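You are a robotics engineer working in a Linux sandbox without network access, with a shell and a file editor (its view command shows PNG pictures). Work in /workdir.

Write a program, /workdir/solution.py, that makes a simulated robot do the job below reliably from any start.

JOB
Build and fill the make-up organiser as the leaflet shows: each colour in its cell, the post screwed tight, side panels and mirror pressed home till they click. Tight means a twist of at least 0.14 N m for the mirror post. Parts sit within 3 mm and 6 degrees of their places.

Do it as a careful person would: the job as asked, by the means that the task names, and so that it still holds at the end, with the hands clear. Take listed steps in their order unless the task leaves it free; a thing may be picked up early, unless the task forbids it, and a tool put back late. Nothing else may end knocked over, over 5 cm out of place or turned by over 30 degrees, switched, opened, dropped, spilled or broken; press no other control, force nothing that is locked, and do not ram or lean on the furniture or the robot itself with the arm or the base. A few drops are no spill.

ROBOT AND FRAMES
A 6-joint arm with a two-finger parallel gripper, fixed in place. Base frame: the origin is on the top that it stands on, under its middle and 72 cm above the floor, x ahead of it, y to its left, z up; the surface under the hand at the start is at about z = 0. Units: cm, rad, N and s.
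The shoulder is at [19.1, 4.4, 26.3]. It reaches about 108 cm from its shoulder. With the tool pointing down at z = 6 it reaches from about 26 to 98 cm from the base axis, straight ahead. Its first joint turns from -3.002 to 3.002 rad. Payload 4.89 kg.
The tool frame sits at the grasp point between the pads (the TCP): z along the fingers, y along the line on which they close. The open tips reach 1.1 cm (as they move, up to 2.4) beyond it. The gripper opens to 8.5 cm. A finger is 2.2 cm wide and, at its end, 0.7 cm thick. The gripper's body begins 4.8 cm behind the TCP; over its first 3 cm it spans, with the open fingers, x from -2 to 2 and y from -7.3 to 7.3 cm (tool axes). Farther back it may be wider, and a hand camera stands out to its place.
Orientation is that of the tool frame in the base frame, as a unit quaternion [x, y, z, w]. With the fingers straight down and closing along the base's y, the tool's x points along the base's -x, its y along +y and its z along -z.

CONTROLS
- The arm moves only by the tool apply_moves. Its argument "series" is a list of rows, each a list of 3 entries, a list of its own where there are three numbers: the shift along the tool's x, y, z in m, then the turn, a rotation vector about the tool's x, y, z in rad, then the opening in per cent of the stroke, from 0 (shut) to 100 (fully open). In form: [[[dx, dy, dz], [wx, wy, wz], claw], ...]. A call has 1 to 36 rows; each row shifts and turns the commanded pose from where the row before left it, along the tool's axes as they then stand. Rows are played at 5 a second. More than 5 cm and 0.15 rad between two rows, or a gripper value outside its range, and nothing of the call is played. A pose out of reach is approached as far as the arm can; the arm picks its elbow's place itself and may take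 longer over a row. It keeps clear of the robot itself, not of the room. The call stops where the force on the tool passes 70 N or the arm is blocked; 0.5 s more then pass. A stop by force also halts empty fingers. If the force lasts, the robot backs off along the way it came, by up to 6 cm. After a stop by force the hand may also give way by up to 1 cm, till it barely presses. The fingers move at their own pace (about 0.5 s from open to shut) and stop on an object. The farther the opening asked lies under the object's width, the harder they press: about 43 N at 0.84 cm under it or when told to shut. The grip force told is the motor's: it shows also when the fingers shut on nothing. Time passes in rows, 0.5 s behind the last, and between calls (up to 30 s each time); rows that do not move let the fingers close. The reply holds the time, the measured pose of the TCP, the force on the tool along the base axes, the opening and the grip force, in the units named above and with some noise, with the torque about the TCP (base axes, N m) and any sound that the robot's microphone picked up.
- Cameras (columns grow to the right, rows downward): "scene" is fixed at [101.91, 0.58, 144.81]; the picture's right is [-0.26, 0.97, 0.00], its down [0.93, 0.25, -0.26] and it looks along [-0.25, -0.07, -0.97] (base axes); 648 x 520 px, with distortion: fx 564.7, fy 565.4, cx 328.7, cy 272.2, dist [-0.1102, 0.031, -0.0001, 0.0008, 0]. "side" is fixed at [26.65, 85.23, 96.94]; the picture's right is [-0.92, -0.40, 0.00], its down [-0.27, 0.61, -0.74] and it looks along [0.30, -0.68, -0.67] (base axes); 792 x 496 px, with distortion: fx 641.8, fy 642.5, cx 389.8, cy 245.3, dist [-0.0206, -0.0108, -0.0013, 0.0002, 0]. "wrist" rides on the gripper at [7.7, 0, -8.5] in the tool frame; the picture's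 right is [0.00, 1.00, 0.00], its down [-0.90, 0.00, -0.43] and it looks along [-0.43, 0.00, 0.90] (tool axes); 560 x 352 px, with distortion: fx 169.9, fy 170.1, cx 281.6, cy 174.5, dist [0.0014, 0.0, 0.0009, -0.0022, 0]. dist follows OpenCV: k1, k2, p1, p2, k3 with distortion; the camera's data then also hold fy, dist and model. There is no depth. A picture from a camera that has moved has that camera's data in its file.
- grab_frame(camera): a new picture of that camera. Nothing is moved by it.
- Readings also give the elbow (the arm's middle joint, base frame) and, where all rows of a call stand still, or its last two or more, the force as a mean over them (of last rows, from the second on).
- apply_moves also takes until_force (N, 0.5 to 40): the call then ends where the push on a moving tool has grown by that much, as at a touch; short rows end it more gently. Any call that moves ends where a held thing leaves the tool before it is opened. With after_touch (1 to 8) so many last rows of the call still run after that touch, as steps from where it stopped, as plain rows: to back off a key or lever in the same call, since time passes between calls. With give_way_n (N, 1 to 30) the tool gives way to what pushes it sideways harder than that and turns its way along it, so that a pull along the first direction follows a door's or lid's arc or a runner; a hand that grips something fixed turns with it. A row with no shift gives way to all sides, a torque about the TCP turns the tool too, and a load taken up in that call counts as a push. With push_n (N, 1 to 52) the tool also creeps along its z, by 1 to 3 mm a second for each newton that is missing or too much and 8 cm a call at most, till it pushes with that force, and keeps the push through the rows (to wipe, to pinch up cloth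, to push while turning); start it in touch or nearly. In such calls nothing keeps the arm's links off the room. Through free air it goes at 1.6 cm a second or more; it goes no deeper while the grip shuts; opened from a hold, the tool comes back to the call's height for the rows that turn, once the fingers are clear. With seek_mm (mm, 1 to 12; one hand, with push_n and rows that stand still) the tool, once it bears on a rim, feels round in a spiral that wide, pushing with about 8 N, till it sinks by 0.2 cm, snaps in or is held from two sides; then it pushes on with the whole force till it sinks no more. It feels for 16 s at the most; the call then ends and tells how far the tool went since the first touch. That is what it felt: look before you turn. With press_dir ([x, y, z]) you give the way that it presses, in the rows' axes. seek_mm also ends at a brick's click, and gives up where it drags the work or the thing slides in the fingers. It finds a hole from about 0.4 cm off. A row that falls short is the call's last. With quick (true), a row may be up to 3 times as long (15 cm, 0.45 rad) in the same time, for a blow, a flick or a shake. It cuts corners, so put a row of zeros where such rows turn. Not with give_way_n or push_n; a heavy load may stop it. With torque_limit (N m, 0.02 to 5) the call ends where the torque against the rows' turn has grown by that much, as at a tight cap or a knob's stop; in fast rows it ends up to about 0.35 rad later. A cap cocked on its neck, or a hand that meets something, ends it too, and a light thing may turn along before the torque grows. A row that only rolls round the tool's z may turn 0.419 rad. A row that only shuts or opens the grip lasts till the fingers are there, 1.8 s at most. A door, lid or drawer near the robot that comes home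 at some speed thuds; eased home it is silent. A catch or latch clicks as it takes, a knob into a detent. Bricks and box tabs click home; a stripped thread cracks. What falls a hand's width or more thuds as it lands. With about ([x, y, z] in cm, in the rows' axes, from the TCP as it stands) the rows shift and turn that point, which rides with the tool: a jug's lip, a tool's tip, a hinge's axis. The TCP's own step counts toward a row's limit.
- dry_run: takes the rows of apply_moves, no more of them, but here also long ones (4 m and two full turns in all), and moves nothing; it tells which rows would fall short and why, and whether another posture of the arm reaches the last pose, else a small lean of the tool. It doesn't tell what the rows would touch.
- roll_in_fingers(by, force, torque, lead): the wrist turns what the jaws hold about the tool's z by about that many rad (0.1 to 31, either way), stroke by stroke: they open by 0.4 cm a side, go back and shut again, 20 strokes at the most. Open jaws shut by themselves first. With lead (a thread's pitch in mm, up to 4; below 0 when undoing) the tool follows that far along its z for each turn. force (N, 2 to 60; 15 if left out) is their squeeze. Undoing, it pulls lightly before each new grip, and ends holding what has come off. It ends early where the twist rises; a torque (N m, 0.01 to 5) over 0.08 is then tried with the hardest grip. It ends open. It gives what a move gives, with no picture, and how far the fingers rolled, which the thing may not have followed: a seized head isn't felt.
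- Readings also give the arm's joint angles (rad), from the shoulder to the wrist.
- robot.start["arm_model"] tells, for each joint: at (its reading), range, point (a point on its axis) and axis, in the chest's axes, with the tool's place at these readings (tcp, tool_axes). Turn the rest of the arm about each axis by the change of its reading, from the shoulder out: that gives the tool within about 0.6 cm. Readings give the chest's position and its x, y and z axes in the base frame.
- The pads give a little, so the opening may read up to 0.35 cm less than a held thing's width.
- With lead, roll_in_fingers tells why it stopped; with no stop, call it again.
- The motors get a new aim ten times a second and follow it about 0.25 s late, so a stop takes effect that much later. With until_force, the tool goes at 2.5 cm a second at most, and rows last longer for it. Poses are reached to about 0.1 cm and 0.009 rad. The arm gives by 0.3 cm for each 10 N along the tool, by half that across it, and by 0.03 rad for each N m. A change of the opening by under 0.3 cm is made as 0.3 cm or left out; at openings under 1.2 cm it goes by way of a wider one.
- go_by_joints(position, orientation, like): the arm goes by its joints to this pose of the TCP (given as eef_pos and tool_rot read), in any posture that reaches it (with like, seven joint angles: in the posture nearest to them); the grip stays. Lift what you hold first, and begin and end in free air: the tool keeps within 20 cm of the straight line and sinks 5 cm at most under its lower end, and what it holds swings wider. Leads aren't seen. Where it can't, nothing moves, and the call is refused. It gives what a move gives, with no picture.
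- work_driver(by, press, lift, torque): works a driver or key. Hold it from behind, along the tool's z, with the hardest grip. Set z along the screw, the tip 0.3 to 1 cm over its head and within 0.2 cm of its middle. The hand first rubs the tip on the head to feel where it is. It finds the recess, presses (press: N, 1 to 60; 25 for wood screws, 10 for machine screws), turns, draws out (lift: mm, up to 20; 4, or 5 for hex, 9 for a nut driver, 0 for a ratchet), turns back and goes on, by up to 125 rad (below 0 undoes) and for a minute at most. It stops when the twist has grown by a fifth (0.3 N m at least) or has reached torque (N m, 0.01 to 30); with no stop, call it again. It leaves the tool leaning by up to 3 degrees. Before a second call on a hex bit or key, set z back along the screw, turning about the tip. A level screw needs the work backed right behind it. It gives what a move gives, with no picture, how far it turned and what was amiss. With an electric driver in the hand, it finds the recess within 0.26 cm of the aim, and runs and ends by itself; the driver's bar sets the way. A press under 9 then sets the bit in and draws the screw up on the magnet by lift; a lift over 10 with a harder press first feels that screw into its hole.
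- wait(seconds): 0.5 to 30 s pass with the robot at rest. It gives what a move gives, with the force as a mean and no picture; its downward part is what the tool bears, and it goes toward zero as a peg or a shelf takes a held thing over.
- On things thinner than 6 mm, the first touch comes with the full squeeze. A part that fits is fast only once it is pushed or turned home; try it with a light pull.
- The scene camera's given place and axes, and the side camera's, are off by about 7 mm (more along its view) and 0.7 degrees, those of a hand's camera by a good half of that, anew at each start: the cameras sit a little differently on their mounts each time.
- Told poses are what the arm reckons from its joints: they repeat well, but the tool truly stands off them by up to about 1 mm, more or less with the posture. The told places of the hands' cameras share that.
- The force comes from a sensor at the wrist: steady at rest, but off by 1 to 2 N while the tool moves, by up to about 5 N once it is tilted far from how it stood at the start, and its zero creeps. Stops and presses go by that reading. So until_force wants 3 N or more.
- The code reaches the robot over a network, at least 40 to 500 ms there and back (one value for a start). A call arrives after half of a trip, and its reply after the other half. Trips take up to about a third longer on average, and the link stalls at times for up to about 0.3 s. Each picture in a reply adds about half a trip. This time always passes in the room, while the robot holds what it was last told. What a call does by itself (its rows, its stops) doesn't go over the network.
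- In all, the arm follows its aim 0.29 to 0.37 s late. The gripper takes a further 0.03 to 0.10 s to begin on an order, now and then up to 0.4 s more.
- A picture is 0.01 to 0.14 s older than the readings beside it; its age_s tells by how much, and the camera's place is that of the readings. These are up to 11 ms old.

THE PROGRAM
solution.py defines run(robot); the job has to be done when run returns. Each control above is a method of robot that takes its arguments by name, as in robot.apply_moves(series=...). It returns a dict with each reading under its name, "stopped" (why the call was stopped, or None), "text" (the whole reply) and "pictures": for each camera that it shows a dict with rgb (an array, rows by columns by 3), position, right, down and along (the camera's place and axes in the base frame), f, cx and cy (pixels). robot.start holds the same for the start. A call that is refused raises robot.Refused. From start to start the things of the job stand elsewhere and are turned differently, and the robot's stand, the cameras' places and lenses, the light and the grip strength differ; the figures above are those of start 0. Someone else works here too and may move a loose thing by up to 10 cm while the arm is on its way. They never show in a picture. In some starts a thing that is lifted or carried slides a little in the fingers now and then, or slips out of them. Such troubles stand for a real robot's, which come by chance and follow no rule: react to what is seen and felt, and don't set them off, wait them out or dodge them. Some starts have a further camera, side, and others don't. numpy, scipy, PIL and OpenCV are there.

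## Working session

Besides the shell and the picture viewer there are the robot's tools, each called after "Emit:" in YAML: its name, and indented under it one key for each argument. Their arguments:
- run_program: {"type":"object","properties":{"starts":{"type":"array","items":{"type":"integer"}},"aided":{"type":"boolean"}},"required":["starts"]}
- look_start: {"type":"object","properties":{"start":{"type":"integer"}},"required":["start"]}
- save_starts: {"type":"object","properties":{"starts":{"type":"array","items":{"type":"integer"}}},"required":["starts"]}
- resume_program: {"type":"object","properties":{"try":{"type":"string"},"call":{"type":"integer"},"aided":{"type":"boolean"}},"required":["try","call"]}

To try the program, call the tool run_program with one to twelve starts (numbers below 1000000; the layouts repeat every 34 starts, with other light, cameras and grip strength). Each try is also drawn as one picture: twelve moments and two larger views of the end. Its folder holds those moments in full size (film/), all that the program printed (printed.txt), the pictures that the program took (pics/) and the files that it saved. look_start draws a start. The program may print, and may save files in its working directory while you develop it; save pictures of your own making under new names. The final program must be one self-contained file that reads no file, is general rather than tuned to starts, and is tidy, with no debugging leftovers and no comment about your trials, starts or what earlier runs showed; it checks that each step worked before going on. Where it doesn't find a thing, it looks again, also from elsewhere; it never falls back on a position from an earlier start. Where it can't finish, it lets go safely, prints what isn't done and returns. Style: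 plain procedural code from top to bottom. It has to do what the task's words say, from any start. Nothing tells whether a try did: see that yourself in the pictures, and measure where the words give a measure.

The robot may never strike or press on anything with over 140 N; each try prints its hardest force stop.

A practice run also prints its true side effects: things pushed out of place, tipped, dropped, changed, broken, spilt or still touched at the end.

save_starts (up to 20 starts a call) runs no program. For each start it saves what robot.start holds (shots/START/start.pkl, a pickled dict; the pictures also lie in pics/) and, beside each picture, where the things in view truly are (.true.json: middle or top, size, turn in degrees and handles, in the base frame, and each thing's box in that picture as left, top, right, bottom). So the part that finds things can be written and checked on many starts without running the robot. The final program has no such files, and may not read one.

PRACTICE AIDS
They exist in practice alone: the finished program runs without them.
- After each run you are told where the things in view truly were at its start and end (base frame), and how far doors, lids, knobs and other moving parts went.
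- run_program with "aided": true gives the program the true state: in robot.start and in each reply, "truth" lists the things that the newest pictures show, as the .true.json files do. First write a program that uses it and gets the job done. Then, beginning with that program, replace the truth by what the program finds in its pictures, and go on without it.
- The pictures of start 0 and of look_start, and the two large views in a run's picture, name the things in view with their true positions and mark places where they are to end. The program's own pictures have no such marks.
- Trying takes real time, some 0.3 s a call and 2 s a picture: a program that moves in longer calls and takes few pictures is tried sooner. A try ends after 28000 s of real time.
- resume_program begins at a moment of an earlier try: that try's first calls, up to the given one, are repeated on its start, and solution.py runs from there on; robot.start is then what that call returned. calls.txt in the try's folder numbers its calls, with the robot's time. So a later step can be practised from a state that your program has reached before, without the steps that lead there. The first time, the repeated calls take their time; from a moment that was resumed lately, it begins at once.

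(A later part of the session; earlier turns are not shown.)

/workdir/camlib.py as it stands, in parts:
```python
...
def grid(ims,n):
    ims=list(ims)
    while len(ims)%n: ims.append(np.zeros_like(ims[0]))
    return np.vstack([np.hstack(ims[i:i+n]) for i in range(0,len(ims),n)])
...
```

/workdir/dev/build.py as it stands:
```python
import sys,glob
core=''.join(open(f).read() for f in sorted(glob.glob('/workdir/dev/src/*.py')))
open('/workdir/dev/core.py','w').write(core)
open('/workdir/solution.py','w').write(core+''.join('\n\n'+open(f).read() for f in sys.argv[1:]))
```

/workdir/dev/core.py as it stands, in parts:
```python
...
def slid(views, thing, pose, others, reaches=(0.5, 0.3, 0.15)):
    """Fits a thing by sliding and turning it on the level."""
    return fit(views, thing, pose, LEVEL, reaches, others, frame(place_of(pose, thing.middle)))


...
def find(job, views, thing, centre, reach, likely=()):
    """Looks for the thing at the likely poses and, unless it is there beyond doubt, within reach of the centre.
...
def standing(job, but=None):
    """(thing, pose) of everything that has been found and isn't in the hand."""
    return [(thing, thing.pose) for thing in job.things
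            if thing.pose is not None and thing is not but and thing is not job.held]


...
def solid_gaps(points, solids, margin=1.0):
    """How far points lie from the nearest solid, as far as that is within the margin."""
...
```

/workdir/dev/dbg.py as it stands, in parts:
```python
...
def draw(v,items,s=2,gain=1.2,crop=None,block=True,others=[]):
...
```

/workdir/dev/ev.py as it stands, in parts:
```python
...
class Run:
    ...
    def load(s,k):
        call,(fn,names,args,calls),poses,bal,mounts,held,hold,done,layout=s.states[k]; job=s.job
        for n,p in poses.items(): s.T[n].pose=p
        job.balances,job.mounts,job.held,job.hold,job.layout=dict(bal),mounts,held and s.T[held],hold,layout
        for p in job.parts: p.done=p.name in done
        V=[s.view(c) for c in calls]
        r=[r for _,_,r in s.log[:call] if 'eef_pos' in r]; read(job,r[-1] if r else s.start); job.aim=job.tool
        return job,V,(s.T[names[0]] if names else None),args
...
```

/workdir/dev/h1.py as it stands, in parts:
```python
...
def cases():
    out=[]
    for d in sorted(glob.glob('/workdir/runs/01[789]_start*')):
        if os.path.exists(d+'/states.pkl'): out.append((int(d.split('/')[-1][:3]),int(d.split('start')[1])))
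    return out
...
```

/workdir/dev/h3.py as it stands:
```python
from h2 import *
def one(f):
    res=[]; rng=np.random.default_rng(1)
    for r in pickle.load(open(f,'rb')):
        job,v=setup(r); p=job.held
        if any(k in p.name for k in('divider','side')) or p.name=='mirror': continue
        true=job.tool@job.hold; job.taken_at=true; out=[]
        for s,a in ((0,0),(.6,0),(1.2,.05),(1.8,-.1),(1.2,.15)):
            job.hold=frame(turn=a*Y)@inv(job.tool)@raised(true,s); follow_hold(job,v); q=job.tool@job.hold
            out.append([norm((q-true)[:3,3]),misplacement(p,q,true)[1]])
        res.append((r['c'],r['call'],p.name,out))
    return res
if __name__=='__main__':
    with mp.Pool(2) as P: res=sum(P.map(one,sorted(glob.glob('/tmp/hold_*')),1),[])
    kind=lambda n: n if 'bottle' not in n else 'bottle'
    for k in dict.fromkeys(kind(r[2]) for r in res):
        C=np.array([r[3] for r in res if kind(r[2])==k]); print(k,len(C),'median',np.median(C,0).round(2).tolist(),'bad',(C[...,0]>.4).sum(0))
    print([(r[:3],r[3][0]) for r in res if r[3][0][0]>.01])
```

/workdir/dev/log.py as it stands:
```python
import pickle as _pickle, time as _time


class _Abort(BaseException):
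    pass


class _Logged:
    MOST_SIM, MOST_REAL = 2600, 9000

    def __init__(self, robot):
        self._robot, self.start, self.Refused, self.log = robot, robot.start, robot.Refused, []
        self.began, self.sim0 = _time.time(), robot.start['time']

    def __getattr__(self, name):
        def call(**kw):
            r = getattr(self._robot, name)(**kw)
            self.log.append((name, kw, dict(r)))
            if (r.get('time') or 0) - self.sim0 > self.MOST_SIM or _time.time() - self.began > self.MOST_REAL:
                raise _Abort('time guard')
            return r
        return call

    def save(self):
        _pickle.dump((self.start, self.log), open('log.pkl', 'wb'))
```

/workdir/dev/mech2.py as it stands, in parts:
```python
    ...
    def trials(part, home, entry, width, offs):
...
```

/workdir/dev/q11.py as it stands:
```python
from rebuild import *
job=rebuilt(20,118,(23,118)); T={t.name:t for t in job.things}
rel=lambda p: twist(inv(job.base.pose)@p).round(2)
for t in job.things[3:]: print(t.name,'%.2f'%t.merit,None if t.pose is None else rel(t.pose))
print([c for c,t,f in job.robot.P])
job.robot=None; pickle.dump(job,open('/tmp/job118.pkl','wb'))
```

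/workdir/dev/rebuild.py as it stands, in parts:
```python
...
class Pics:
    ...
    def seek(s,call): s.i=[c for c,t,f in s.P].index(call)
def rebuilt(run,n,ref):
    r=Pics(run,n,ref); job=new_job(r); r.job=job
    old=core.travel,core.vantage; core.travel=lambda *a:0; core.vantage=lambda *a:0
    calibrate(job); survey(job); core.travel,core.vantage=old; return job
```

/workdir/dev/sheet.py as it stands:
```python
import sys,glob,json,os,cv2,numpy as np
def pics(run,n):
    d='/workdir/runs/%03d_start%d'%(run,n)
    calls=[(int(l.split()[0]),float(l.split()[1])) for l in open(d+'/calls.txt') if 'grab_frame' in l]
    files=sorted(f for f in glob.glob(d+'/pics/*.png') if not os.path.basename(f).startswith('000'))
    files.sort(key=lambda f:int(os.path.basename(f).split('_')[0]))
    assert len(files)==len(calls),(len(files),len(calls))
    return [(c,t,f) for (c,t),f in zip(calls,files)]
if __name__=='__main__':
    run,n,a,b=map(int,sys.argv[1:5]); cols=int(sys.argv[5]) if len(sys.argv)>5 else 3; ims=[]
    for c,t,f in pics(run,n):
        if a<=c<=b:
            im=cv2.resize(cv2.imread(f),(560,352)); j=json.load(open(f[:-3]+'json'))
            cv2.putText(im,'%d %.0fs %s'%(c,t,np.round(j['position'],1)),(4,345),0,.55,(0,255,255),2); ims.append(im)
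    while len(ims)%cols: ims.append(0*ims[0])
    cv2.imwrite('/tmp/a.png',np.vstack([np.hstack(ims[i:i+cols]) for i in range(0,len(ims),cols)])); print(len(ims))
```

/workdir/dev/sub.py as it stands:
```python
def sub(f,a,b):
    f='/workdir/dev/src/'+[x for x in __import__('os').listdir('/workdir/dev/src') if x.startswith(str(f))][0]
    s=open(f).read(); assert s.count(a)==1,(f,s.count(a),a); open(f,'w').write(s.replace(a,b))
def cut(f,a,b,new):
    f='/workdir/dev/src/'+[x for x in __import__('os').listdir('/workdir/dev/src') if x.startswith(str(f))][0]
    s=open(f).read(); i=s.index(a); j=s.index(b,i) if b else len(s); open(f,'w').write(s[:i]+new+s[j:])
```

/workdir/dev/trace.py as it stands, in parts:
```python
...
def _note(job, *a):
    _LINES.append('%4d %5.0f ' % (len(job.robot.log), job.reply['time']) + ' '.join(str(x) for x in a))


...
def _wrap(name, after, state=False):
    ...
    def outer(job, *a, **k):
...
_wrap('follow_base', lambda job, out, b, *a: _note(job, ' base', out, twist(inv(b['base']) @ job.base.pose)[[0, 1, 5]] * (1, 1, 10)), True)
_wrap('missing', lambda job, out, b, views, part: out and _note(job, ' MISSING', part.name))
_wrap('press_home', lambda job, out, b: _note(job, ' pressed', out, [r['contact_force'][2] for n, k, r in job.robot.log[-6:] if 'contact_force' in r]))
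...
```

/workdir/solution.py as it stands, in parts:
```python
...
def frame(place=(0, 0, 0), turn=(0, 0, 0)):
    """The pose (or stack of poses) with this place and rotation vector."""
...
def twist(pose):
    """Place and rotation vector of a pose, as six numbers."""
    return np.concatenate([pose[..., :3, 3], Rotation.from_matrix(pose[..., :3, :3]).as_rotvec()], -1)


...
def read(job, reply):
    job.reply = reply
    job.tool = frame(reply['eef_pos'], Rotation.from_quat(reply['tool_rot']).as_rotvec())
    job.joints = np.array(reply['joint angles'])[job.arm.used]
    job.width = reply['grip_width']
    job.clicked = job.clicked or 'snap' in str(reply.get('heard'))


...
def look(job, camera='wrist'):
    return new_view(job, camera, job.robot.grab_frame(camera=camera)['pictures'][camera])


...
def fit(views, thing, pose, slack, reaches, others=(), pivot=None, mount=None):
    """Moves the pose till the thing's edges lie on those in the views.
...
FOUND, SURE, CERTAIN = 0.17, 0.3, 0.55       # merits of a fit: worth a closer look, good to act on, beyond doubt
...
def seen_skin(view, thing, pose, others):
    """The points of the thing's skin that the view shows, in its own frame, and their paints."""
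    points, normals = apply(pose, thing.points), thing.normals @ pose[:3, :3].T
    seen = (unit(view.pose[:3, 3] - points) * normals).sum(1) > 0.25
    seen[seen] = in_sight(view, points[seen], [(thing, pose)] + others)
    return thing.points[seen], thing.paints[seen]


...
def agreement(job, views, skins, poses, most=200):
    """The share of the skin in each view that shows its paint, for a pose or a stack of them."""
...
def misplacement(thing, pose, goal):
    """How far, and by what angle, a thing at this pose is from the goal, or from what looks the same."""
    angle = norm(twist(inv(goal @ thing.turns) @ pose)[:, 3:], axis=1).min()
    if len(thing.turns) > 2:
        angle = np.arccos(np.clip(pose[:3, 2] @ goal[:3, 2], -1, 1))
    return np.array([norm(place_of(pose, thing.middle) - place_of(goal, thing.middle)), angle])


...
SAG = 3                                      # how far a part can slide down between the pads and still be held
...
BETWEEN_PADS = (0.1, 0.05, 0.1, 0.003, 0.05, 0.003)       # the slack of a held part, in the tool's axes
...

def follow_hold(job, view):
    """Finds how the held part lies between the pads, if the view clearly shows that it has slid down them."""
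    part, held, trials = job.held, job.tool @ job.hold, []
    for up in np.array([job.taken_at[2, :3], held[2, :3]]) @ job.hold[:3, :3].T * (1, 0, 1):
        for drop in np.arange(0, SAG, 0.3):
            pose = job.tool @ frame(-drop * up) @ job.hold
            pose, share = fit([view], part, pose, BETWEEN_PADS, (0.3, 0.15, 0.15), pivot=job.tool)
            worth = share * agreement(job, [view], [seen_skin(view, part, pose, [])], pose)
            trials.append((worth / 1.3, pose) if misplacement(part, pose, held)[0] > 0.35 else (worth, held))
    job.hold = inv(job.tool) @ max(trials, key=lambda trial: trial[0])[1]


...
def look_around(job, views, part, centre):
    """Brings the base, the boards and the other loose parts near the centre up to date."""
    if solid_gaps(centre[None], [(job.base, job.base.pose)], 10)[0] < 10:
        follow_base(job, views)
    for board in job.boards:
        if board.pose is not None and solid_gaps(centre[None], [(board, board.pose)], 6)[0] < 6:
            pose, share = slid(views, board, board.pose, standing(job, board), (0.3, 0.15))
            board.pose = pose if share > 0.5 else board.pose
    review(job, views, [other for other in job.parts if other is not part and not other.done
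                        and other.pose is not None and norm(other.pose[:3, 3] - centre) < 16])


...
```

```bash
cd /workdir/dev; python - <<'E'
from sub import *
cut(75,"    part, held, trials = job.held, job.tool @ job.hold, []","    job.hold = inv(job.tool) @ max",'''    part, held, trials = job.held, job.tool @ job.hold, []
    ups = np.array([job.taken_at[2, :3], held[2, :3]]) @ job.hold[:3, :3].T * (1, 0, 1)
    drops = np.concatenate([np.outer(np.arange(0, SAG, 0.3), -up) for up in ups])
    for slide in frame(drops[:, None], np.outer((-0.1, 0, 0.1), Y)).reshape(-1, 4, 4):
        pose, share = fit([view], part, job.tool @ slide @ job.hold, BETWEEN_PADS, (0.3, 0.15, 0.15), pivot=job.tool)
        worth = share * agreement(job, [view], [seen_skin(view, part, pose, [])], pose)
        trials.append((worth / 1.3, pose) if misplacement(part, pose, held)[0] > 0.35 else (worth, held))
''')
E
python build.py; awk 'length>120' ../solution.py; time OMP_NUM_THREADS=1 python h3.py
cat > q12.py <<'E'
from rebuild import *
job=rebuilt(20,117,(23,118)); T={t.name:t for t in job.things}; r=job.robot
rel=lambda p: twist(inv(job.base.pose)@p).round(2)
for t in job.things[3:]: print(t.name,'%.2f'%t.merit,None if t.pose is None else rel(t.pose))
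d=T['drawer']; ims=[]
for call in (201,214,268,307):
    r.seek(call); job.width=5.6; v=look(job); job.held=d
    H=[inv(h) for h in d.fitting[0].hands]; hold=max(H,key=lambda h:(job.tool@h)[2,2]+.1*(job.tool@h)[:3,1]@job.base.pose[:3,1]); job.hold=hold; job.taken_at=np.eye(4)
    follow_hold(job,v); print(call,twist(job.hold@inv(hold)).round(2)); ims.append(draw(v,[(d,job.tool@job.hold)],3,crop=400))
save('/tmp/a.png',grid(ims,4)); job.robot=None; job.held=None; pickle.dump(job,open('/tmp/job117.pkl','wb'))
E
OMP_NUM_THREADS=1 python q12.py;  OMP_NUM_THREADS=1 python q11.py | grep side
```

```text
mirror post 20 median [[0.0, 0.0], [0.08, 0.0], [0.2, 0.01], [0.11, 0.01], [0.18, 0.01]] bad [0 0 1 1 0]
top panel 13 median [[0.0, 0.0], [0.11, 0.01], [0.11, 0.01], [0.11, 0.01], [0.11, 0.01]] bad [0 0 0 0 1]
drawer 13 median [[0.0, 0.0], [0.09, 0.04], [0.09, 0.05], [0.09, 0.04], [0.1, 0.05]] bad [0 2 0 0 0]
bottle 72 median [[0.0, 0.0], [0.6, 0.0], [0.26, 0.02], [0.13, 0.01], [0.27, 0.01]] bad [ 0 68 21  0 20]
brush cup 12 median [[0.0, 0.0], [0.13, 0.01], [0.12, 0.01], [0.12, 0.0], [0.12, 0.0]] bad [0 2 0 0 0]
ring dish 12 median [[0.0, 0.0], [0.27, 0.04], [0.27, 0.04], [0.27, 0.03], [0.09, 0.01]] bad [0 0 0 0 0]
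[]
left board 0.35 [-30.42  -2.63   0.01  -0.    -0.     0.  ]
right board 0.32 [30.59 -2.28 -0.01  0.    0.   -0.  ]
long divider 0.66 [-30.41   7.81   0.86  -0.    -0.     0.02]
left short divider 0.49 [-38.94   0.39   0.86  -0.    -0.     1.57]
right short divider 0.41 [-21.84   0.26   0.87  -0.    -0.     1.55]
left side panel 0.53 [26.57 -2.21  0.85  0.    0.    1.55]
right side panel 0.52 [21.51 -2.21  0.86  0.    0.    1.57]
top panel 0.56 [ 23.34 -13.37   0.85  -0.    -0.    -1.29]
drawer 0.41 [ 41.59 -11.37   0.85  -0.     0.     1.11]
red bottle 0.41 [-30.48 -13.25   0.88  -0.     0.     0.62]
pink bottle 0.36 [-33.35   0.41   1.16  -0.01  -0.    -2.31]
orange bottle 0.35 [-16.02 -12.57   1.54   1.1    1.15   1.28]
blue bottle 0.61 [-27.37   0.29   0.87  -0.     0.     0.83]
teal bottle 0.51 [-41.46 -16.22   1.12  -0.05   0.02  -2.6 ]
yellow bottle 0.43 [-27.26  -7.74   0.87  -0.    -0.    -2.2 ]
brush cup 0.72 [40.21 -2.76  0.85 -0.    0.   -0.69]
ring dish 0.57 [32.26 -2.22  0.85 -0.    0.    0.17]
mirror post 0.51 [22.07  7.76  0.85  0.    0.   -0.  ]
mirror 0.45 [35.59  7.77  0.85  0.    0.    0.  ]
201 [ 0.09  0.06  2.05 -0.    0.03  0.  ]
214 [ 0.04 -0.    1.81  0.   -0.1  -0.  ]
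268 [ 0.05 -0.    1.81  0.   -0.1  -0.  ]
307 [-0. -0. -0.  0. -0.  0.]
left side panel 0.37 [21.5  -2.55  0.86 -0.   -0.    1.57]
right side panel 0.29 [26.51 -2.53  0.86 -0.   -0.    1.57]
real	2m20.017s
user	4m30.653s
sys	0m0.376s
```

```bash
cd /workdir/dev; cat > h4.py <<'E'
from ev import *
from h1 import cases
import multiprocessing as mp
def one(c):
    R=Run(*c); res=[]
    for k,s in enumerate(R.states):
        if s[1][0]=='find' and s[0]>22 and len(s[1][3])==2 and 'board' not in s[1][1][0] and s[1][1][0]!='base' and not s[5]:
            if k and R.states[k-1][0]==s[0] and R.states[k-1][1][0]=='find': continue
            job,V,p,args=R.load(k); centre=args[0]
            for b in job.boards:
                if b.pose is not None and solid_gaps(centre[None],[(b,b.pose)],6)[0]<6:
                    pose,share=slid(V,b,b.pose,standing(job,b),(0.3,0.15)); before=b.pose; m=off=None
                    if share<.3:
                        find(job,V,b,before[:3,3],14,[before]); m=b.merit; off=misplacement(b,b.pose,before)
                    res.append((c,s[0],b.name,share,m,off,min(v.pose[2,3] for v in V)))
    return res
if __name__=='__main__':
    with mp.Pool(2,maxtasksperchild=3) as P: res=sum(P.map(one,cases(),1),[])
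    s=np.array([r[3] for r in res]); print(len(s),np.quantile(s,[0,.01,.05,.2,.5]))
    for r in res:
        if r[4] is not None: print(r)
E
time OMP_NUM_THREADS=1 timeout 550 python h4.py | cut -c1-170 | head -50
cat > q13.py <<'E'
from rebuild import *
job=pickle.load(open('/tmp/job117.pkl','rb')); r=job.robot=Pics(20,117,(23,118)); r.job=job; b=job.boards[1]; b0=b.pose; job.width=8.5
for p in job.parts: p.pose=None
P=[(c,f) for c,t,f in r.P if c>290]
for i in range(len(P)-1):
    if P[i+1][0]-P[i][0]==2:
        r.seek(P[i][0]); V=[look(job),look(job)]; c=V[1].pose[:3,3]+V[1].pose[:3,2]*V[1].pose[2,3]/max(.3,-V[1].pose[2,2]); c[2]=2
        if solid_gaps(c[None],[(b,b0)],6)[0]<6:
            b.pose=b0; share=slid(V,b,b0,[],(0.3,0.15))[1]; job.base.pose=None; find(job,V,b,b0[:3,3],14,[b0]); print(P[i][0],'%.2f %.2f'%(share,b.merit),twist(b.pose).round(1))
            if P[i][0]>700: break
E
OMP_NUM_THREADS=1 timeout 200 python q13.py
```

```text
347 [0.403 0.567 0.619 0.717 0.771]
488 0.11 0.22 [54.9  4.2 -0.   0.  -0.   1.5]
490 0.09 0.18 [52.9  2.5  0.  -0.  -0.  -0.1]
495 0.08 0.08 [43.8 13.6  0.   0.   0.   2.3]
497 0.10 0.05 [43.8 13.6  0.   0.   0.   2.3]
499 0.10 0.35 [54.7  4.5  0.  -0.  -0.   1.5]
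501 0.10 0.30 [54.7  4.5  0.  -0.  -0.   1.5]
503 0.12 0.43 [54.7  4.7  0.  -0.   0.   1.5]
505 0.11 0.07 [43.8 13.6  0.   0.   0.   2.3]
507 0.10 0.10 [43.8 13.6  0.   0.   0.   2.3]
525 0.07 0.39 [54.7  4.8 -0.   0.  -0.   1.5]
527 0.09 0.55 [54.7  4.8 -0.  -0.  -0.   1.5]
545 0.03 0.49 [54.9  4.7  0.  -0.   0.   1.5]
547 0.05 0.56 [54.9  4.7  0.  -0.  -0.   1.5]
564 0.12 0.54 [54.6  4.8  0.  -0.   0.   1.5]
566 0.15 0.61 [54.6  4.7  0.   0.   0.   1.5]
568 0.11 0.58 [54.6  4.6 -0.  -0.  -0.   1.5]
570 0.09 0.50 [54.7  4.6  0.  -0.   0.   1.5]
598 0.11 0.67 [54.5  4.6  0.  -0.  -0.   1.5]
600 0.06 0.64 [54.5  4.5  0.  -0.   0.   1.5]
602 0.11 0.11 [43.8 13.6  0.   0.   0.   2.3]
604 0.05 0.30 [54.8  4.5  0.  -0.   0.   1.5]
608 0.07 0.24 [52.5  2.8  0.   0.   0.  -0.1]
612 0.06 0.52 [54.7  4.6  0.   0.   0.   1.5]
614 0.10 0.58 [54.7  4.6  0.  -0.   0.   1.5]
616 0.07 0.52 [54.7  4.6 -0.  -0.  -0.   1.5]
618 0.05 0.37 [54.7  4.6 -0.  -0.   0.   1.5]
692 0.10 0.47 [54.8  4.6  0.  -0.   0.   1.5]
694 0.13 0.60 [54.6  4.6  0.  -0.   0.   1.5]
700 0.08 0.48 [54.8  4.6  0.  -0.   0.   1.5]
702 0.11 0.59 [54.7  4.6  0.  -0.  -0.   1.5]/workdir/dev/h1.py:16: SyntaxWarning: invalid escape sequence '\S'
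  if ' feel ' in l: shorts.append(float(re.search('short (\S+)',l).group(1))-.15)

real	0m21.688s
user	0m40.789s
sys	0m1.314s
```

```bash
cd /workdir/dev; python - <<'E'
from sub import *
sub(75,'''            pose, share = slid(views, board, board.pose, standing(job, board), (0.3, 0.15))
            board.pose = pose if share > 0.5 else board.pose
''','''            follow_board(job, views, board)
''')
sub(75,'''def follow_hold(job''','''def follow_board(job, views, board):
    """Finds the board anew, as far as the views show it clearly."""
    before = board.pose
    pose, share = slid(views, board, before, standing(job, board), (0.3, 0.15))
    if share > 0.5:
        board.pose = pose
    elif share < 0.25 and find(job, views, board, before[:3, 3], 14, [before]) and board.merit < SURE:
        board.pose = before


def follow_hold(job''')
E
python build.py; awk 'length>120' ../solution.py; python -m pyflakes ../solution.py 2>/dev/null; cat kin.py; (time OMP_NUM_THREADS=1 timeout 560 python kin.py | grep -v ' final cost' | cut -c1-200 | tail -40)
```

```text
# kinematic dry run of the whole job on labelled poses (no vision, no contact)
from data import *
import multiprocessing as mp, core
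class Fake:
    Refused=ValueError
    def __init__(s,job): s.job=job; s.T=job.tool.copy(); s.w=8.5; s.rows=0; s.notes=[]; s.q=job.joints.copy(); s.what=''; s.hs=[]
    def r(s,**k):
        return dict({'eef_pos':s.T[:3,3],'tool_rot':Rotation.from_matrix(s.T[:3,:3]).as_quat(),'grip_width':s.w,'joint angles':np.insert(s.q,2,0),'text':'','stopped':None,'contact_force':[0,0,0],'heard':'snap' if s.job.held and s.job.held.fastening=='click' else None},**k)
    def apply_moves(s,series,**k):
        job=s.job; P=[]
        for a,b,c in series:
            assert norm(a)<=.05 and norm(b)<=.15 and 0<=c<=100,(a,b,c)
            s.T=s.T@frame(np.array(a)*100,b); s.rows+=1; P.append(s.T)
        P=np.array(P); s.w=max(c*.085,job.grip.width if s.taking and hasattr(job,"grip") and c*.085<job.grip.width else 0)
        q,ok=solve_joints(job.arm,P)
        if not ok.all(): s.notes.append('%s UNREACHABLE %d/%d %s'%(s.what,(~ok).sum(),len(ok),q[~ok][0].round(2)))
        if np.abs(np.diff(np.vstack([s.q,q]),axis=0)).max()>0.7: s.notes.append('%s JUMP %s'%(s.what,np.abs(np.diff(np.vstack([s.q,q]),axis=0)).max(0).round(1)))
        if job.held and len(P)>6 and not k: s.hs+=list(apply(P@job.hold,job.held.points)[...,2].min(1))
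        s.q=q[-1]; sol=standing(job,s.part)
        g=gaps(placed(hand_balls(s.w),P),sol).min(); a=gaps(arm_balls(job.arm,q),sol).min()
        h=solid_gaps(apply(P@job.hold,job.held.points),sol).min() if job.held else 1
        if min(g,a)<0 or h<-0.3: s.notes.append('%s HIT hand %.2f arm %.2f held %.2f'%(s.what,g,a,h))
        return s.r()
    def roll_in_fingers(s,**k): s.w+=.8; return s.r(stopped='rose to the torque')
def one(n,edit=None):
    D=labelled(n); job=D.job; F=job.robot=Fake(job); F.part=None; F.taking=True
    if edit: edit(D)
    def spot(job,views,part,*a): part.known=True; part.merit=1; return True
    core.look=lambda *a:None; core.spot=spot; core.follow_base=lambda *a:True; core.missing=lambda *a:False
    core.calibrate=core.survey=lambda job:None; core.look_around=lambda *a:None; core.merit=lambda *a:1; core.slid=lambda v,t,p,*a:(p,1)
    if not hasattr(core,'plan0'): core.plan0,core.push0=core.plan,core.push_shut
    lean=lambda T: round(np.degrees(np.arccos(np.clip(-T[2,2],-1,1)))); last=[None]
    def plan(job,part):
        F.part=part; F.what=part.name; F.taking=True; c=core.plan0(job,part)
        s='%s %s cost %.2f lean %d/%d at %s'%(part.name,'final' if c.final else 'STAGE',c.cost,lean(c.pose@c.hand),lean(c.goal@c.hand),place_of(c.hand,tip_length(c.grip.width)*Z).round(1))
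        if (c.cost>0.5 or not c.final) and s[:-20]!=last[0] : F.notes.append(s)
        last[0]=s[:-20]; return c
    def push(job,d): F.taking=False; return core.push0(job,d)
    def set_down(job,goal):
        travel(job, raised(goal @ inv(job.hold), 2.5)); feel(job, goal @ inv(job.hold), 4, 0.2); withdraw(job, job.grip.width + LEAVING, 7)
    core.set_down=set_down
    core.plan=plan; core.push_shut=push; core.print=lambda s:F.notes.append('>> '+s)
    for p in job.parts: p.known=True
    t=time.time()
    try: core.build(job)
    except Setback as e: F.notes.append('STOP %s'%e)
    out=[]
    for x in F.notes:
        if x not in out: out.append(x)
    return '== %d (%d) rows %d height %.1f %.0fs\n  '%(n,n%34,F.rows,np.mean(F.hs),time.time()-t)+'\n  '.join(out[:25])
if __name__=='__main__':
    with mp.Pool(2) as P: print('\n'.join(P.map(one,[int(x) for x in sys.argv[1:]] or STARTS,1)))multiprocessing.pool.RemoteTraceback: 
"""
Traceback (most recent call last):
  File "/workdir/dev/kin.py", line 45, in one
    try: core.build(job)
         ~~~~~~~~~~^^^^^
  File "/workdir/dev/core.py", line 1782, in build
    install(job, part)
    ~~~~~~~^^^^^^^^^^^
  File "/workdir/dev/core.py", line 1753, in install
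    advance(job, part)
    ~~~~~~~^^^^^^^^^^^
  File "/workdir/dev/core.py", line 1724, in advance
    short = insert(job, part, choice.goal)
  File "/workdir/dev/core.py", line 1624, in insert
    follow_hold(job, look(job))
    ~~~~~~~~~~~^^^^^^^^^^^^^^^^
  File "/workdir/dev/core.py", line 1427, in follow_hold
    pose, share = fit([view], part, job.tool @ slide @ job.hold, BETWEEN_PADS, (0.3, 0.15, 0.15), pivot=job.tool)
                  ~~~^^^^^^^^^^^^^^^^^^^^^^^^^^^^^^^^^^^^^^^^^^^^^^^^^^^^^^^^^^^^^^^^^^^^^^^^^^^^^^^^^^^^^^^^^^^^
  File "/workdir/dev/core.py", line 526, in fit
    points, pixels, normals = seen_edges(view, thing, pose, list(others))
                              ~~~~~~~~~~^^^^^^^^^^^^^^^^^^^^^^^^^^^^^^^^^
  File "/workdir/dev/core.py", line 488, in seen_edges
    grazed = outlines(thing.shapes, place_of(inv(pose), view.pose[:3, 3]), 0.25)
                                                        ^^^^^^^^^
AttributeError: 'NoneType' object has no attribute 'pose'
"""

The above exception was the direct cause of the following exception:

Traceback (most recent call last):
  File "/workdir/dev/kin.py", line 52, in <module>
    with mp.Pool(2) as P: print('\n'.join(P.map(one,[int(x) for x in sys.argv[1:]] or STARTS,1)))
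                                          ~~~~~^^^^^^^^^^^^^^^^^^^^^^^^^^^^^^^^^^^^^^^^^^^^^^^^
AttributeError: 'NoneType' object has no attribute 'pose'

real	0m21.402s
user	0m41.430s
sys	0m0.313s
```

```bash
cd /workdir/dev; sed -i 's/core.look=lambda \*a:None;/core.look=core.follow_hold=lambda *a:None;/' kin.py; (time OMP_NUM_THREADS=1 timeout 570 python kin.py > kin.out 2>&1); grep -c == kin.out; grep -E "HIT|UNREACH|JUMP|STOP|>>" kin.out | cut -c1-150 | head -30; grep -c STAGE kin.out; grep == kin.out | head -5
```

```text
10
14
== 34 (0) rows 1944 height 5.8 23s
== 35 (1) rows 1888 height 6.0 19s
== 41 (7) rows 1849 height 5.9 17s
== 46 (12) rows 1993 height 5.9 19s
== 50 (16) rows 2056 height 5.8 27s
real	1m43.883s
user	3m21.776s
sys	0m1.288s
```

```bash
cd /workdir/dev; cp -r src src_v21; python - <<'E'
s=open('trace.py').read()
if 'follow_hold' not in s:
    s=s.replace("_wrap('missing'","_wrap('follow_hold', lambda job, out, b, *a: np.allclose(job.hold, b['hold'], atol=1e-6) or _note(job, ' SLID', job.held.name, twist(job.hold @ inv(b['hold']))))\n_wrap('seated', lambda job, out, b, v, part: out and _note(job, ' seated', part.name, '%.2f' % part.merit))\n_wrap('missing'")
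    open('trace.py','w').write(s)
E
sed -i 's/MOST_SIM, MOST_REAL = 2600, 9000/MOST_SIM, MOST_REAL = 3500, 9000/' log.py; rm -f /tmp/hold_*; python build.py log.py trace.py; python -c "import ast;ast.parse(open('../solution.py').read())"
```

```text
(no output)
```

Emit:
run_program:
  starts: [117,122,124,125,126,127,128,129]
  aided: false

```text
start 117: the program ran to its end; ended at 1031 s after 449 calls; force stops 0; side effects: none; picture: runs/024_start117/film.png
truly, at the start (base frame, cm): organiser base middle [63.6, -9.9, 1.8], turned 135.0 degrees; long divider middle [79.6, -37.1, 2.4], turned 135.0 degrees; short divider middle [90.9, -37.8, 2.4], turned -135.0 degrees; short divider middle [78.8, -25.8, 2.4], turned -135.0 degrees; nail varnish bottle middle [94.4, -22.3, 4.4], turned 135.0 degrees; nail varnish bottle middle [87.0, -33.9, 4.4], turned 135.0 degrees; nail varnish bottle middle [81.2, -10.1, 1.5], turned -133.0 degrees; nail varnish bottle middle [82.7, -29.7, 4.4], turned 135.0 degrees; nail varnish bottle middle [104.4, -27.8, 4.4], turned -36.0 degrees; nail varnish bottle middle [88.3, -24.0, 4.4], turned 48.0 degrees; top panel middle [56.8, 16.2, 2.3], turned 61.0 degrees; little drawer middle [42.3, 28.5, 2.8], turned -161.0 degrees; ring dish middle [42.6, 14.6, 2.2], turned 135.0 degrees; brush cup middle [37.4, 20.6, 4.5], turned -91.0 degrees; side panel middle [50.2, 7.1, 3.8], turned 135.0 degrees; side panel middle [46.7, 10.6, 3.8], turned 135.0 degrees
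truly, at the end (base frame, cm): organiser base middle [63.6, -9.9, 1.8], turned 135.0 degrees; long divider middle [70.6, -14.3, 2.9], turned 135.0 degrees; short divider middle [72.0, -15.6, 2.9], turned -135.0 degrees; short divider middle [69.3, -12.9, 2.9], turned -135.0 degrees; nail varnish bottle middle [72.0, -18.3, 4.9], turned 129.0 degrees; nail varnish bottle middle [69.3, -15.7, 4.9], turned 120.0 degrees; nail varnish bottle middle [66.7, -12.9, 4.9], turned -124.0 degrees; nail varnish bottle middle [74.7, -15.5, 4.9], turned 167.0 degrees; nail varnish bottle middle [71.9, -12.8, 4.9], turned -66.0 degrees; nail varnish bottle middle [69.2, -10.3, 4.9], turned 58.0 degrees; top panel middle [63.0, -5.7, 6.1], turned 135.0 degrees; little drawer middle [63.8, -4.9, 3.3], turned 134.0 degrees; ring dish middle [63.0, -5.6, 7.5], turned 121.0 degrees; brush cup middle [57.3, 0.0, 5.0], turned -119.0 degrees; side panel middle [65.3, -7.9, 3.5], turned 135.0 degrees; side panel middle [60.8, -3.4, 3.5], turned 135.0 degrees
mirror post: it slipped out of the fingers
The organiser is built and filled.
calls 449 cpu 158

start 122: the program ran to its end; ended at 1010 s after 460 calls; force stops 0; side effects: none; picture: runs/024_start122/film.png
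truly, at the start (base frame, cm): organiser base middle [67.2, -6.4, 1.8], turned 135.0 degrees; long divider middle [82.7, -33.9, 2.4], turned 139.0 degrees; short divider middle [94.0, -33.9, 2.4], turned -131.0 degrees; short divider middle [81.2, -22.7, 2.4], turned -131.0 degrees; nail varnish bottle middle [96.5, -18.1, 4.4], turned 139.0 degrees; nail varnish bottle middle [89.9, -30.3, 4.4], turned 139.0 degrees; nail varnish bottle middle [93.3, -23.4, 4.4], turned -175.0 degrees; nail varnish bottle middle [85.3, -26.3, 4.4], turned 139.0 degrees; nail varnish bottle middle [101.3, -28.5, 4.4], turned -162.0 degrees; nail varnish bottle middle [91.0, -8.8, 4.4], turned -169.0 degrees; top panel middle [54.4, 27.4, 1.6], turned 54.0 degrees; little drawer middle [46.4, 32.5, 2.8], turned -127.0 degrees; ring dish middle [46.2, 18.2, 2.2], turned 135.0 degrees; brush cup middle [39.8, 26.1, 4.5], turned 27.0 degrees; side panel middle [53.7, 10.6, 3.8], turned 135.0 degrees; side panel middle [50.2, 14.2, 3.8], turned 135.0 degrees
truly, at the end (base frame, cm): organiser base middle [67.1, -6.4, 1.8], turned 135.0 degrees; long divider middle [74.2, -10.8, 2.9], turned 135.0 degrees; short divider middle [75.6, -12.2, 2.9], turned -135.0 degrees; short divider middle [72.9, -9.4, 2.9], turned -135.0 degrees; nail varnish bottle middle [75.7, -14.8, 4.9], turned 128.0 degrees; nail varnish bottle middle [73.0, -12.0, 4.9], turned 148.0 degrees; nail varnish bottle middle [70.2, -9.4, 4.9], turned -175.0 degrees; nail varnish bottle middle [78.3, -12.1, 4.9], turned 137.0 degrees; nail varnish bottle middle [75.6, -9.4, 4.9], turned -144.0 degrees; nail varnish bottle middle [72.8, -6.7, 4.9], turned -164.0 degrees; top panel middle [66.5, -2.2, 6.1], turned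 135.0 degrees; little drawer middle [67.2, -1.5, 3.3], turned 135.0 degrees; ring dish middle [66.5, -2.1, 7.5], turned 108.0 degrees; brush cup middle [60.9, 3.6, 5.0], turned 11.0 degrees; side panel middle [68.8, -4.4, 3.5], turned 135.0 degrees; side panel middle [64.3, 0.1, 3.5], turned 135.0 degrees
left short divider: it does not sit in its place
The organiser is built and filled.
calls 460 cpu 176

start 124: the program ran to its end; ended at 1040 s after 446 calls; force stops 0; side effects: none; picture: runs/024_start124/film.png
truly, at the start (base frame, cm): organiser base middle [60.1, -13.4, 1.8], turned 135.0 degrees; long divider middle [76.1, -40.3, 2.4], turned 135.0 degrees; short divider middle [87.4, -41.0, 2.4], turned -135.0 degrees; short divider middle [75.3, -29.0, 2.4], turned -135.0 degrees; nail varnish bottle middle [90.9, -25.4, 4.4], turned 135.0 degrees; nail varnish bottle middle [83.5, -37.1, 4.4], turned 135.0 degrees; nail varnish bottle middle [83.2, -17.6, 4.4], turned -109.0 degrees; nail varnish bottle middle [105.1, -26.7, 1.2], turned 170.0 degrees; nail varnish bottle middle [95.6, -33.7, 4.4], turned 41.0 degrees; nail varnish bottle middle [84.9, -26.2, 4.4], turned 53.0 degrees; top panel middle [55.6, 15.7, 1.4], turned 122.0 degrees; little drawer middle [44.8, 21.7, 2.8], turned -48.0 degrees; ring dish middle [39.1, 11.1, 2.2], turned 135.0 degrees; brush cup middle [32.2, 14.5, 4.5], turned 135.0 degrees; side panel middle [46.7, 3.5, 3.8], turned 135.0 degrees; side panel middle [43.1, 7.1, 3.8], turned 135.0 degrees
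truly, at the end (base frame, cm): organiser base middle [60.1, -13.4, 1.8], turned 135.0 degrees; long divider middle [67.2, -17.8, 2.9], turned 135.0 degrees; short divider middle [68.5, -19.2, 2.9], turned -135.0 degrees; short divider middle [65.8, -16.5, 2.9], turned -135.0 degrees; nail varnish bottle middle [68.5, -21.9, 4.9], turned 132.0 degrees; nail varnish bottle middle [65.9, -19.2, 4.9], turned 140.0 degrees; nail varnish bottle middle [63.1, -16.4, 4.9], turned -129.0 degrees; nail varnish bottle middle [71.2, -19.2, 4.9], turned -4.0 degrees; nail varnish bottle middle [68.6, -16.6, 4.9], turned 35.0 degrees; nail varnish bottle middle [65.9, -13.9, 4.9], turned 53.0 degrees; top panel middle [59.5, -9.1, 6.1], turned 134.0 degrees; little drawer middle [60.3, -8.6, 3.3], turned 135.0 degrees; ring dish middle [59.5, -9.2, 7.5], turned 117.0 degrees; brush cup middle [53.9, -3.5, 5.0], turned 109.0 degrees; side panel middle [61.8, -11.5, 3.5], turned 135.0 degrees; side panel middle [57.3, -6.9, 3.5], turned 135.0 degrees
orange bottle: it slipped out of the fingers
The organiser is built and filled.
calls 446 cpu 148

start 125: the program ran to its end; ended at 926 s after 428 calls; force stops 0; side effects: none; picture: runs/024_start125/film.png
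truly, at the start (base frame, cm): organiser base middle [63.6, -9.9, 1.8], turned 135.0 degrees; long divider middle [79.6, -37.1, 2.4], turned 135.0 degrees; short divider middle [90.9, -37.8, 2.4], turned -135.0 degrees; short divider middle [78.8, -25.8, 2.4], turned -135.0 degrees; nail varnish bottle middle [94.4, -22.3, 4.4], turned 135.0 degrees; nail varnish bottle middle [87.0, -33.9, 4.4], turned 135.0 degrees; nail varnish bottle middle [84.2, -6.5, 1.5], turned 41.0 degrees; nail varnish bottle middle [82.7, -29.7, 4.4], turned 135.0 degrees; nail varnish bottle middle [93.8, -30.3, 4.4], turned -39.0 degrees; nail varnish bottle middle [101.7, -29.0, 4.4], turned -53.0 degrees; top panel middle [59.0, 19.0, 1.7], turned 111.0 degrees; little drawer middle [43.9, 25.5, 2.8], turned 46.0 degrees; ring dish middle [42.6, 14.6, 2.2], turned 135.0 degrees; brush cup middle [35.7, 18.0, 4.5], turned 135.0 degrees; side panel middle [50.2, 7.1, 3.8], turned 135.0 degrees; side panel middle [46.7, 10.6, 3.8], turned 135.0 degrees
truly, at the end (base frame, cm): organiser base middle [63.5, -10.0, 1.8], turned 135.0 degrees; long divider middle [70.6, -14.4, 2.9], turned 135.0 degrees; short divider middle [71.9, -15.7, 2.9], turned 44.0 degrees; short divider middle [69.2, -13.0, 2.9], turned 44.0 degrees; nail varnish bottle middle [71.9, -18.4, 4.9], turned 118.0 degrees; nail varnish bottle middle [69.2, -15.6, 4.9], turned 142.0 degrees; nail varnish bottle middle [66.6, -13.1, 4.9], turned 11.0 degrees; nail varnish bottle middle [74.7, -15.8, 4.9], turned 133.0 degrees; nail varnish bottle middle [72.1, -13.1, 4.9], turned -61.0 degrees; nail varnish bottle middle [69.2, -10.2, 4.9], turned -71.0 degrees; top panel middle [62.9, -5.7, 6.1], turned -45.0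 degrees; little drawer middle [63.6, -5.0, 3.3], turned 135.0 degrees; ring dish middle [62.8, -5.7, 7.5], turned 113.0 degrees; brush cup middle [57.3, 0.0, 5.0], turned 111.0 degrees; side panel middle [65.2, -8.0, 3.5], turned 135.0 degrees; side panel middle [60.7, -3.4, 3.5], turned 135.0 degrees
top panel: it does not show where it was
The organiser is built and filled.
calls 428 cpu 172

start 126: the program ran to its end; ended at 926 s after 418 calls; force stops 0; side effects: none; picture: runs/024_start126/film.png
truly, at the start (base frame, cm): organiser base middle [60.1, -13.4, 1.8], turned 135.0 degrees; long divider middle [76.6, -41.3, 2.4], turned 140.0 degrees; short divider middle [88.0, -41.1, 2.4], turned -130.0 degrees; short divider middle [75.0, -30.1, 2.4], turned -130.0 degrees; nail varnish bottle middle [90.3, -25.3, 4.4], turned 140.0 degrees; nail varnish bottle middle [83.8, -37.5, 4.4], turned 140.0 degrees; nail varnish bottle middle [86.5, -20.4, 4.4], turned 57.0 degrees; nail varnish bottle middle [79.2, -33.7, 4.4], turned 140.0 degrees; nail varnish bottle middle [98.9, -32.2, 4.4], turned -130.0 degrees; nail varnish bottle middle [91.6, -32.0, 4.4], turned -115.0 degrees; top panel middle [59.5, 10.8, 1.4], turned 142.0 degrees; little drawer middle [44.6, 26.5, 2.6], turned 76.0 degrees; ring dish middle [39.1, 11.1, 2.2], turned 135.0 degrees; brush cup middle [32.2, 18.2, 4.5], turned -130.0 degrees; side panel middle [46.7, 3.5, 3.8], turned 135.0 degrees; side panel middle [43.1, 7.1, 3.8], turned 135.0 degrees
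truly, at the end (base frame, cm): organiser base middle [60.1, -13.5, 1.8], turned 135.0 degrees; long divider middle [67.1, -17.9, 2.9], turned 135.0 degrees; short divider middle [68.5, -19.3, 2.9], turned -135.0 degrees; short divider middle [65.8, -16.6, 2.9], turned -135.0 degrees; nail varnish bottle middle [68.6, -21.9, 4.9], turned 135.0 degrees; nail varnish bottle middle [65.9, -19.3, 4.9], turned 145.0 degrees; nail varnish bottle middle [63.1, -16.8, 4.9], turned 55.0 degrees; nail varnish bottle middle [71.2, -19.3, 4.9], turned 141.0 degrees; nail varnish bottle middle [68.4, -16.6, 4.9], turned -116.0 degrees; nail varnish bottle middle [66.0, -13.9, 4.9], turned -118.0 degrees; top panel middle [59.5, -9.3, 6.1], turned 135.0 degrees; little drawer middle [60.2, -8.6, 3.3], turned 135.0 degrees; ring dish middle [59.4, -9.4, 7.5], turned 122.0 degrees; brush cup middle [53.9, -3.6, 5.0], turned -164.0 degrees; side panel middle [61.8, -11.5, 3.5], turned 135.0 degrees; side panel middle [57.2, -7.0, 3.5], turned 135.0 degrees
The organiser is built and filled.
calls 418 cpu 124

start 127: the program ran to its end; ended at 973 s after 439 calls; force stops 0; side effects: none; picture: runs/024_start127/film.png
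truly, at the start (base frame, cm): organiser base middle [61.0, -14.1, 1.8], turned 135.0 degrees; long divider middle [76.2, -40.5, 2.4], turned 136.0 degrees; short divider middle [87.6, -41.0, 2.4], turned -134.0 degrees; short divider middle [75.3, -29.2, 2.4], turned -134.0 degrees; nail varnish bottle middle [90.8, -25.4, 4.4], turned 136.0 degrees; nail varnish bottle middle [83.6, -37.2, 4.4], turned 136.0 degrees; nail varnish bottle middle [86.2, -17.3, 4.4], turned 162.0 degrees; nail varnish bottle middle [81.4, -25.0, 4.4], turned 171.0 degrees; nail varnish bottle middle [91.4, -33.0, 4.4], turned 174.0 degrees; nail varnish bottle middle [86.1, -30.2, 4.4], turned 136.0 degrees; top panel middle [53.2, 14.2, 2.4], turned -38.0 degrees; little drawer middle [35.9, 22.6, 2.7], turned 70.0 degrees; ring dish middle [40.0, 11.1, 2.2], turned 136.0 degrees; brush cup middle [31.8, 14.4, 4.5], turned 145.0 degrees; side panel middle [47.6, 3.6, 3.8], turned 136.0 degrees; side panel middle [44.1, 7.1, 3.8], turned 136.0 degrees
truly, at the end (base frame, cm): organiser base middle [60.9, -14.1, 1.8], turned 134.0 degrees; long divider middle [67.9, -18.7, 2.9], turned 134.0 degrees; short divider middle [69.2, -20.0, 2.9], turned -136.0 degrees; short divider middle [66.6, -17.3, 2.9], turned -136.0 degrees; nail varnish bottle middle [69.2, -22.8, 4.9], turned 139.0 degrees; nail varnish bottle middle [66.6, -19.9, 4.9], turned 132.0 degrees; nail varnish bottle middle [63.9, -17.1, 4.9], turned 143.0 degrees; nail varnish bottle middle [72.0, -20.1, 4.9], turned 158.0 degrees; nail varnish bottle middle [69.1, -17.3, 4.9], turned 177.0 degrees; nail varnish bottle middle [66.6, -14.7, 4.9], turned 146.0 degrees; top panel middle [60.4, -9.9, 6.1], turned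 -46.0 degrees; little drawer middle [61.1, -9.3, 3.3], turned 134.0 degrees; ring dish middle [60.4, -10.0, 7.5], turned 119.0 degrees; brush cup middle [54.8, -4.2, 5.0], turned 126.0 degrees; side panel middle [62.6, -12.2, 3.5], turned 134.0 degrees; side panel middle [58.1, -7.6, 3.5], turned 135.0 degrees
The organiser is built and filled.
calls 439 cpu 144

start 128: the program ran to its end; ended at 982 s after 467 calls; force stops 0; side effects: none; picture: runs/024_start128/film.png
truly, at the start (base frame, cm): organiser base middle [60.1, -13.4, 1.8], turned 135.0 degrees; long divider middle [75.4, -40.0, 2.4], turned 136.0 degrees; short divider middle [86.8, -40.5, 2.4], turned -134.0 degrees; short divider middle [74.5, -28.7, 2.4], turned -134.0 degrees; nail varnish bottle middle [90.0, -24.9, 4.4], turned 136.0 degrees; nail varnish bottle middle [82.8, -36.7, 4.4], turned 136.0 degrees; nail varnish bottle middle [95.7, -27.9, 4.4], turned 32.0 degrees; nail varnish bottle middle [86.7, -30.9, 4.4], turned -150.0 degrees; nail varnish bottle middle [105.0, -35.2, 1.5], turned 46.0 degrees; nail varnish bottle middle [84.5, -19.6, 4.4], turned -138.0 degrees; top panel middle [56.6, 13.2, 1.7], turned 139.0 degrees; little drawer middle [44.4, 26.6, 2.6], turned -63.0 degrees; ring dish middle [39.1, 11.1, 2.2], turned 135.0 degrees; brush cup middle [32.2, 14.5, 4.5], turned 135.0 degrees; side panel middle [46.7, 3.5, 3.8], turned 135.0 degrees; side panel middle [43.1, 7.1, 3.8], turned 135.0 degrees
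truly, at the end (base frame, cm): organiser base middle [60.1, -13.5, 1.8], turned 135.0 degrees; long divider middle [67.2, -17.9, 2.9], turned 135.0 degrees; short divider middle [68.5, -19.2, 2.9], turned -135.0 degrees; short divider middle [65.8, -16.5, 2.9], turned -135.0 degrees; nail varnish bottle middle [68.5, -21.9, 4.9], turned 126.0 degrees; nail varnish bottle middle [65.9, -19.2, 4.9], turned 154.0 degrees; nail varnish bottle middle [63.1, -16.5, 4.9], turned 37.0 degrees; nail varnish bottle middle [71.3, -19.2, 4.9], turned -152.0 degrees; nail varnish bottle middle [68.4, -16.7, 4.9], turned -124.0 degrees; nail varnish bottle middle [65.8, -13.8, 4.9], turned -135.0 degrees; top panel middle [59.4, -9.3, 6.1], turned 135.0 degrees; little drawer middle [60.2, -8.6, 3.3], turned 135.0 degrees; ring dish middle [59.5, -9.3, 7.5], turned 164.0 degrees; brush cup middle [53.8, -3.8, 5.0], turned 156.0 degrees; side panel middle [61.8, -11.5, 3.5], turned 135.0 degrees; side panel middle [57.2, -7.0, 3.5], turned 135.0 degrees
The organiser is built and filled.
calls 467 cpu 146

start 129: the program ran to its end; ended at 1007 s after 454 calls; force stops 0; side effects: none; picture: runs/024_start129/film.png
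truly, at the start (base frame, cm): organiser base middle [64.2, -10.6, 1.8], turned 136.0 degrees; long divider middle [79.4, -35.9, 2.4], turned 135.0 degrees; short divider middle [90.7, -36.6, 2.4], turned -135.0 degrees; short divider middle [78.7, -24.6, 2.4], turned -135.0 degrees; nail varnish bottle middle [94.3, -21.1, 4.4], turned 135.0 degrees; nail varnish bottle middle [86.8, -32.7, 4.4], turned 135.0 degrees; nail varnish bottle middle [90.4, -26.2, 4.4], turned -155.0 degrees; nail varnish bottle middle [82.6, -28.5, 4.4], turned 135.0 degrees; nail varnish bottle middle [91.2, -13.3, 4.4], turned 25.0 degrees; nail varnish bottle middle [108.1, -31.8, 1.5], turned 45.0 degrees; top panel middle [58.6, 13.1, 2.0], turned 38.0 degrees; little drawer middle [46.0, 23.8, 2.8], turned -130.0 degrees; ring dish middle [42.6, 14.6, 2.2], turned 135.0 degrees; brush cup middle [35.7, 18.0, 4.5], turned 135.0 degrees; side panel middle [50.2, 7.1, 3.8], turned 135.0 degrees; side panel middle [46.7, 10.6, 3.8], turned 135.0 degrees
truly, at the end (base frame, cm): organiser base middle [64.2, -10.6, 1.8], turned 136.0 degrees; long divider middle [71.3, -14.9, 2.9], turned 136.0 degrees; short divider middle [72.7, -16.2, 2.9], turned -134.0 degrees; short divider middle [70.0, -13.5, 2.9], turned -134.0 degrees; nail varnish bottle middle [72.8, -18.9, 4.9], turned 137.0 degrees; nail varnish bottle middle [70.0, -16.1, 4.9], turned 136.0 degrees; nail varnish bottle middle [67.4, -13.6, 4.9], turned -133.0 degrees; nail varnish bottle middle [75.5, -16.1, 4.9], turned 141.0 degrees; nail varnish bottle middle [72.6, -13.5, 4.9], turned 17.0 degrees; nail varnish bottle middle [69.8, -11.0, 4.9], turned -122.0 degrees; top panel middle [63.6, -6.3, 6.1], turned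 136.0 degrees; little drawer middle [64.4, -5.5, 3.3], turned 134.0 degrees; ring dish middle [63.7, -6.3, 7.5], turned 107.0 degrees; brush cup middle [57.8, -0.8, 5.0], turned 170.0 degrees; side panel middle [65.8, -8.6, 3.5], turned 136.0 degrees; side panel middle [61.2, -4.2, 3.5], turned 136.0 degrees
top panel: it slipped out of the fingers
mirror: it slipped out of the fingers
The organiser is built and filled.
calls 454 cpu 168
```

```bash
cd /workdir/dev; python build.py; cd ../runs; for d in 024_*; do echo "== $d"; grep -E "!!|SLID|MISSING|NONE|dragged|pressed False|find (left|right) board.*\[.*\] \[" $d/trace.txt | cut -c1-140; grep seated $d/trace.txt | awk '{printf "%s ",$NF}'; echo; done
```

```text
== 024_start117
  22    51  find left board 0.39 [0.02 3.14] [-30.44  -2.64   0.01]  2s
 398   825 !! travel it slipped out of the fingers
0.71 0.53 0.44 0.54 0.52 0.55 0.47 
== 024_start122
  80   180 !! check it does not sit in its place
 384   762  SLID brush cup [ 0.   -0.07  1.91  0.   -0.01  0.  ]
0.61 0.39 0.33 0.50 0.45 0.61 0.47 
== 024_start124
 177   396  SLID drawer [ 0.07  0.03  1.69 -0.   -0.01 -0.  ]
 248   538 !! advance it slipped out of the fingers
0.66 0.47 0.42 0.49 0.41 0.56 0.51 
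== 024_start125
 132   272 !! take it does not show where it was
0.70 0.47 0.43 0.56 0.46 0.60 0.56 
== 024_start126
0.67 0.48 0.39 0.55 0.41 0.67 0.46 
== 024_start127
0.70 0.50 0.33 0.58 0.49 0.60 0.56 
== 024_start128
0.64 0.45 0.30 0.45 0.38 0.58 0.48 
== 024_start129
 146   310 !! travel it slipped out of the fingers
 421   936 !! advance it slipped out of the fingers
0.66 0.36 0.33 0.58 0.48 0.61 0.49 
```

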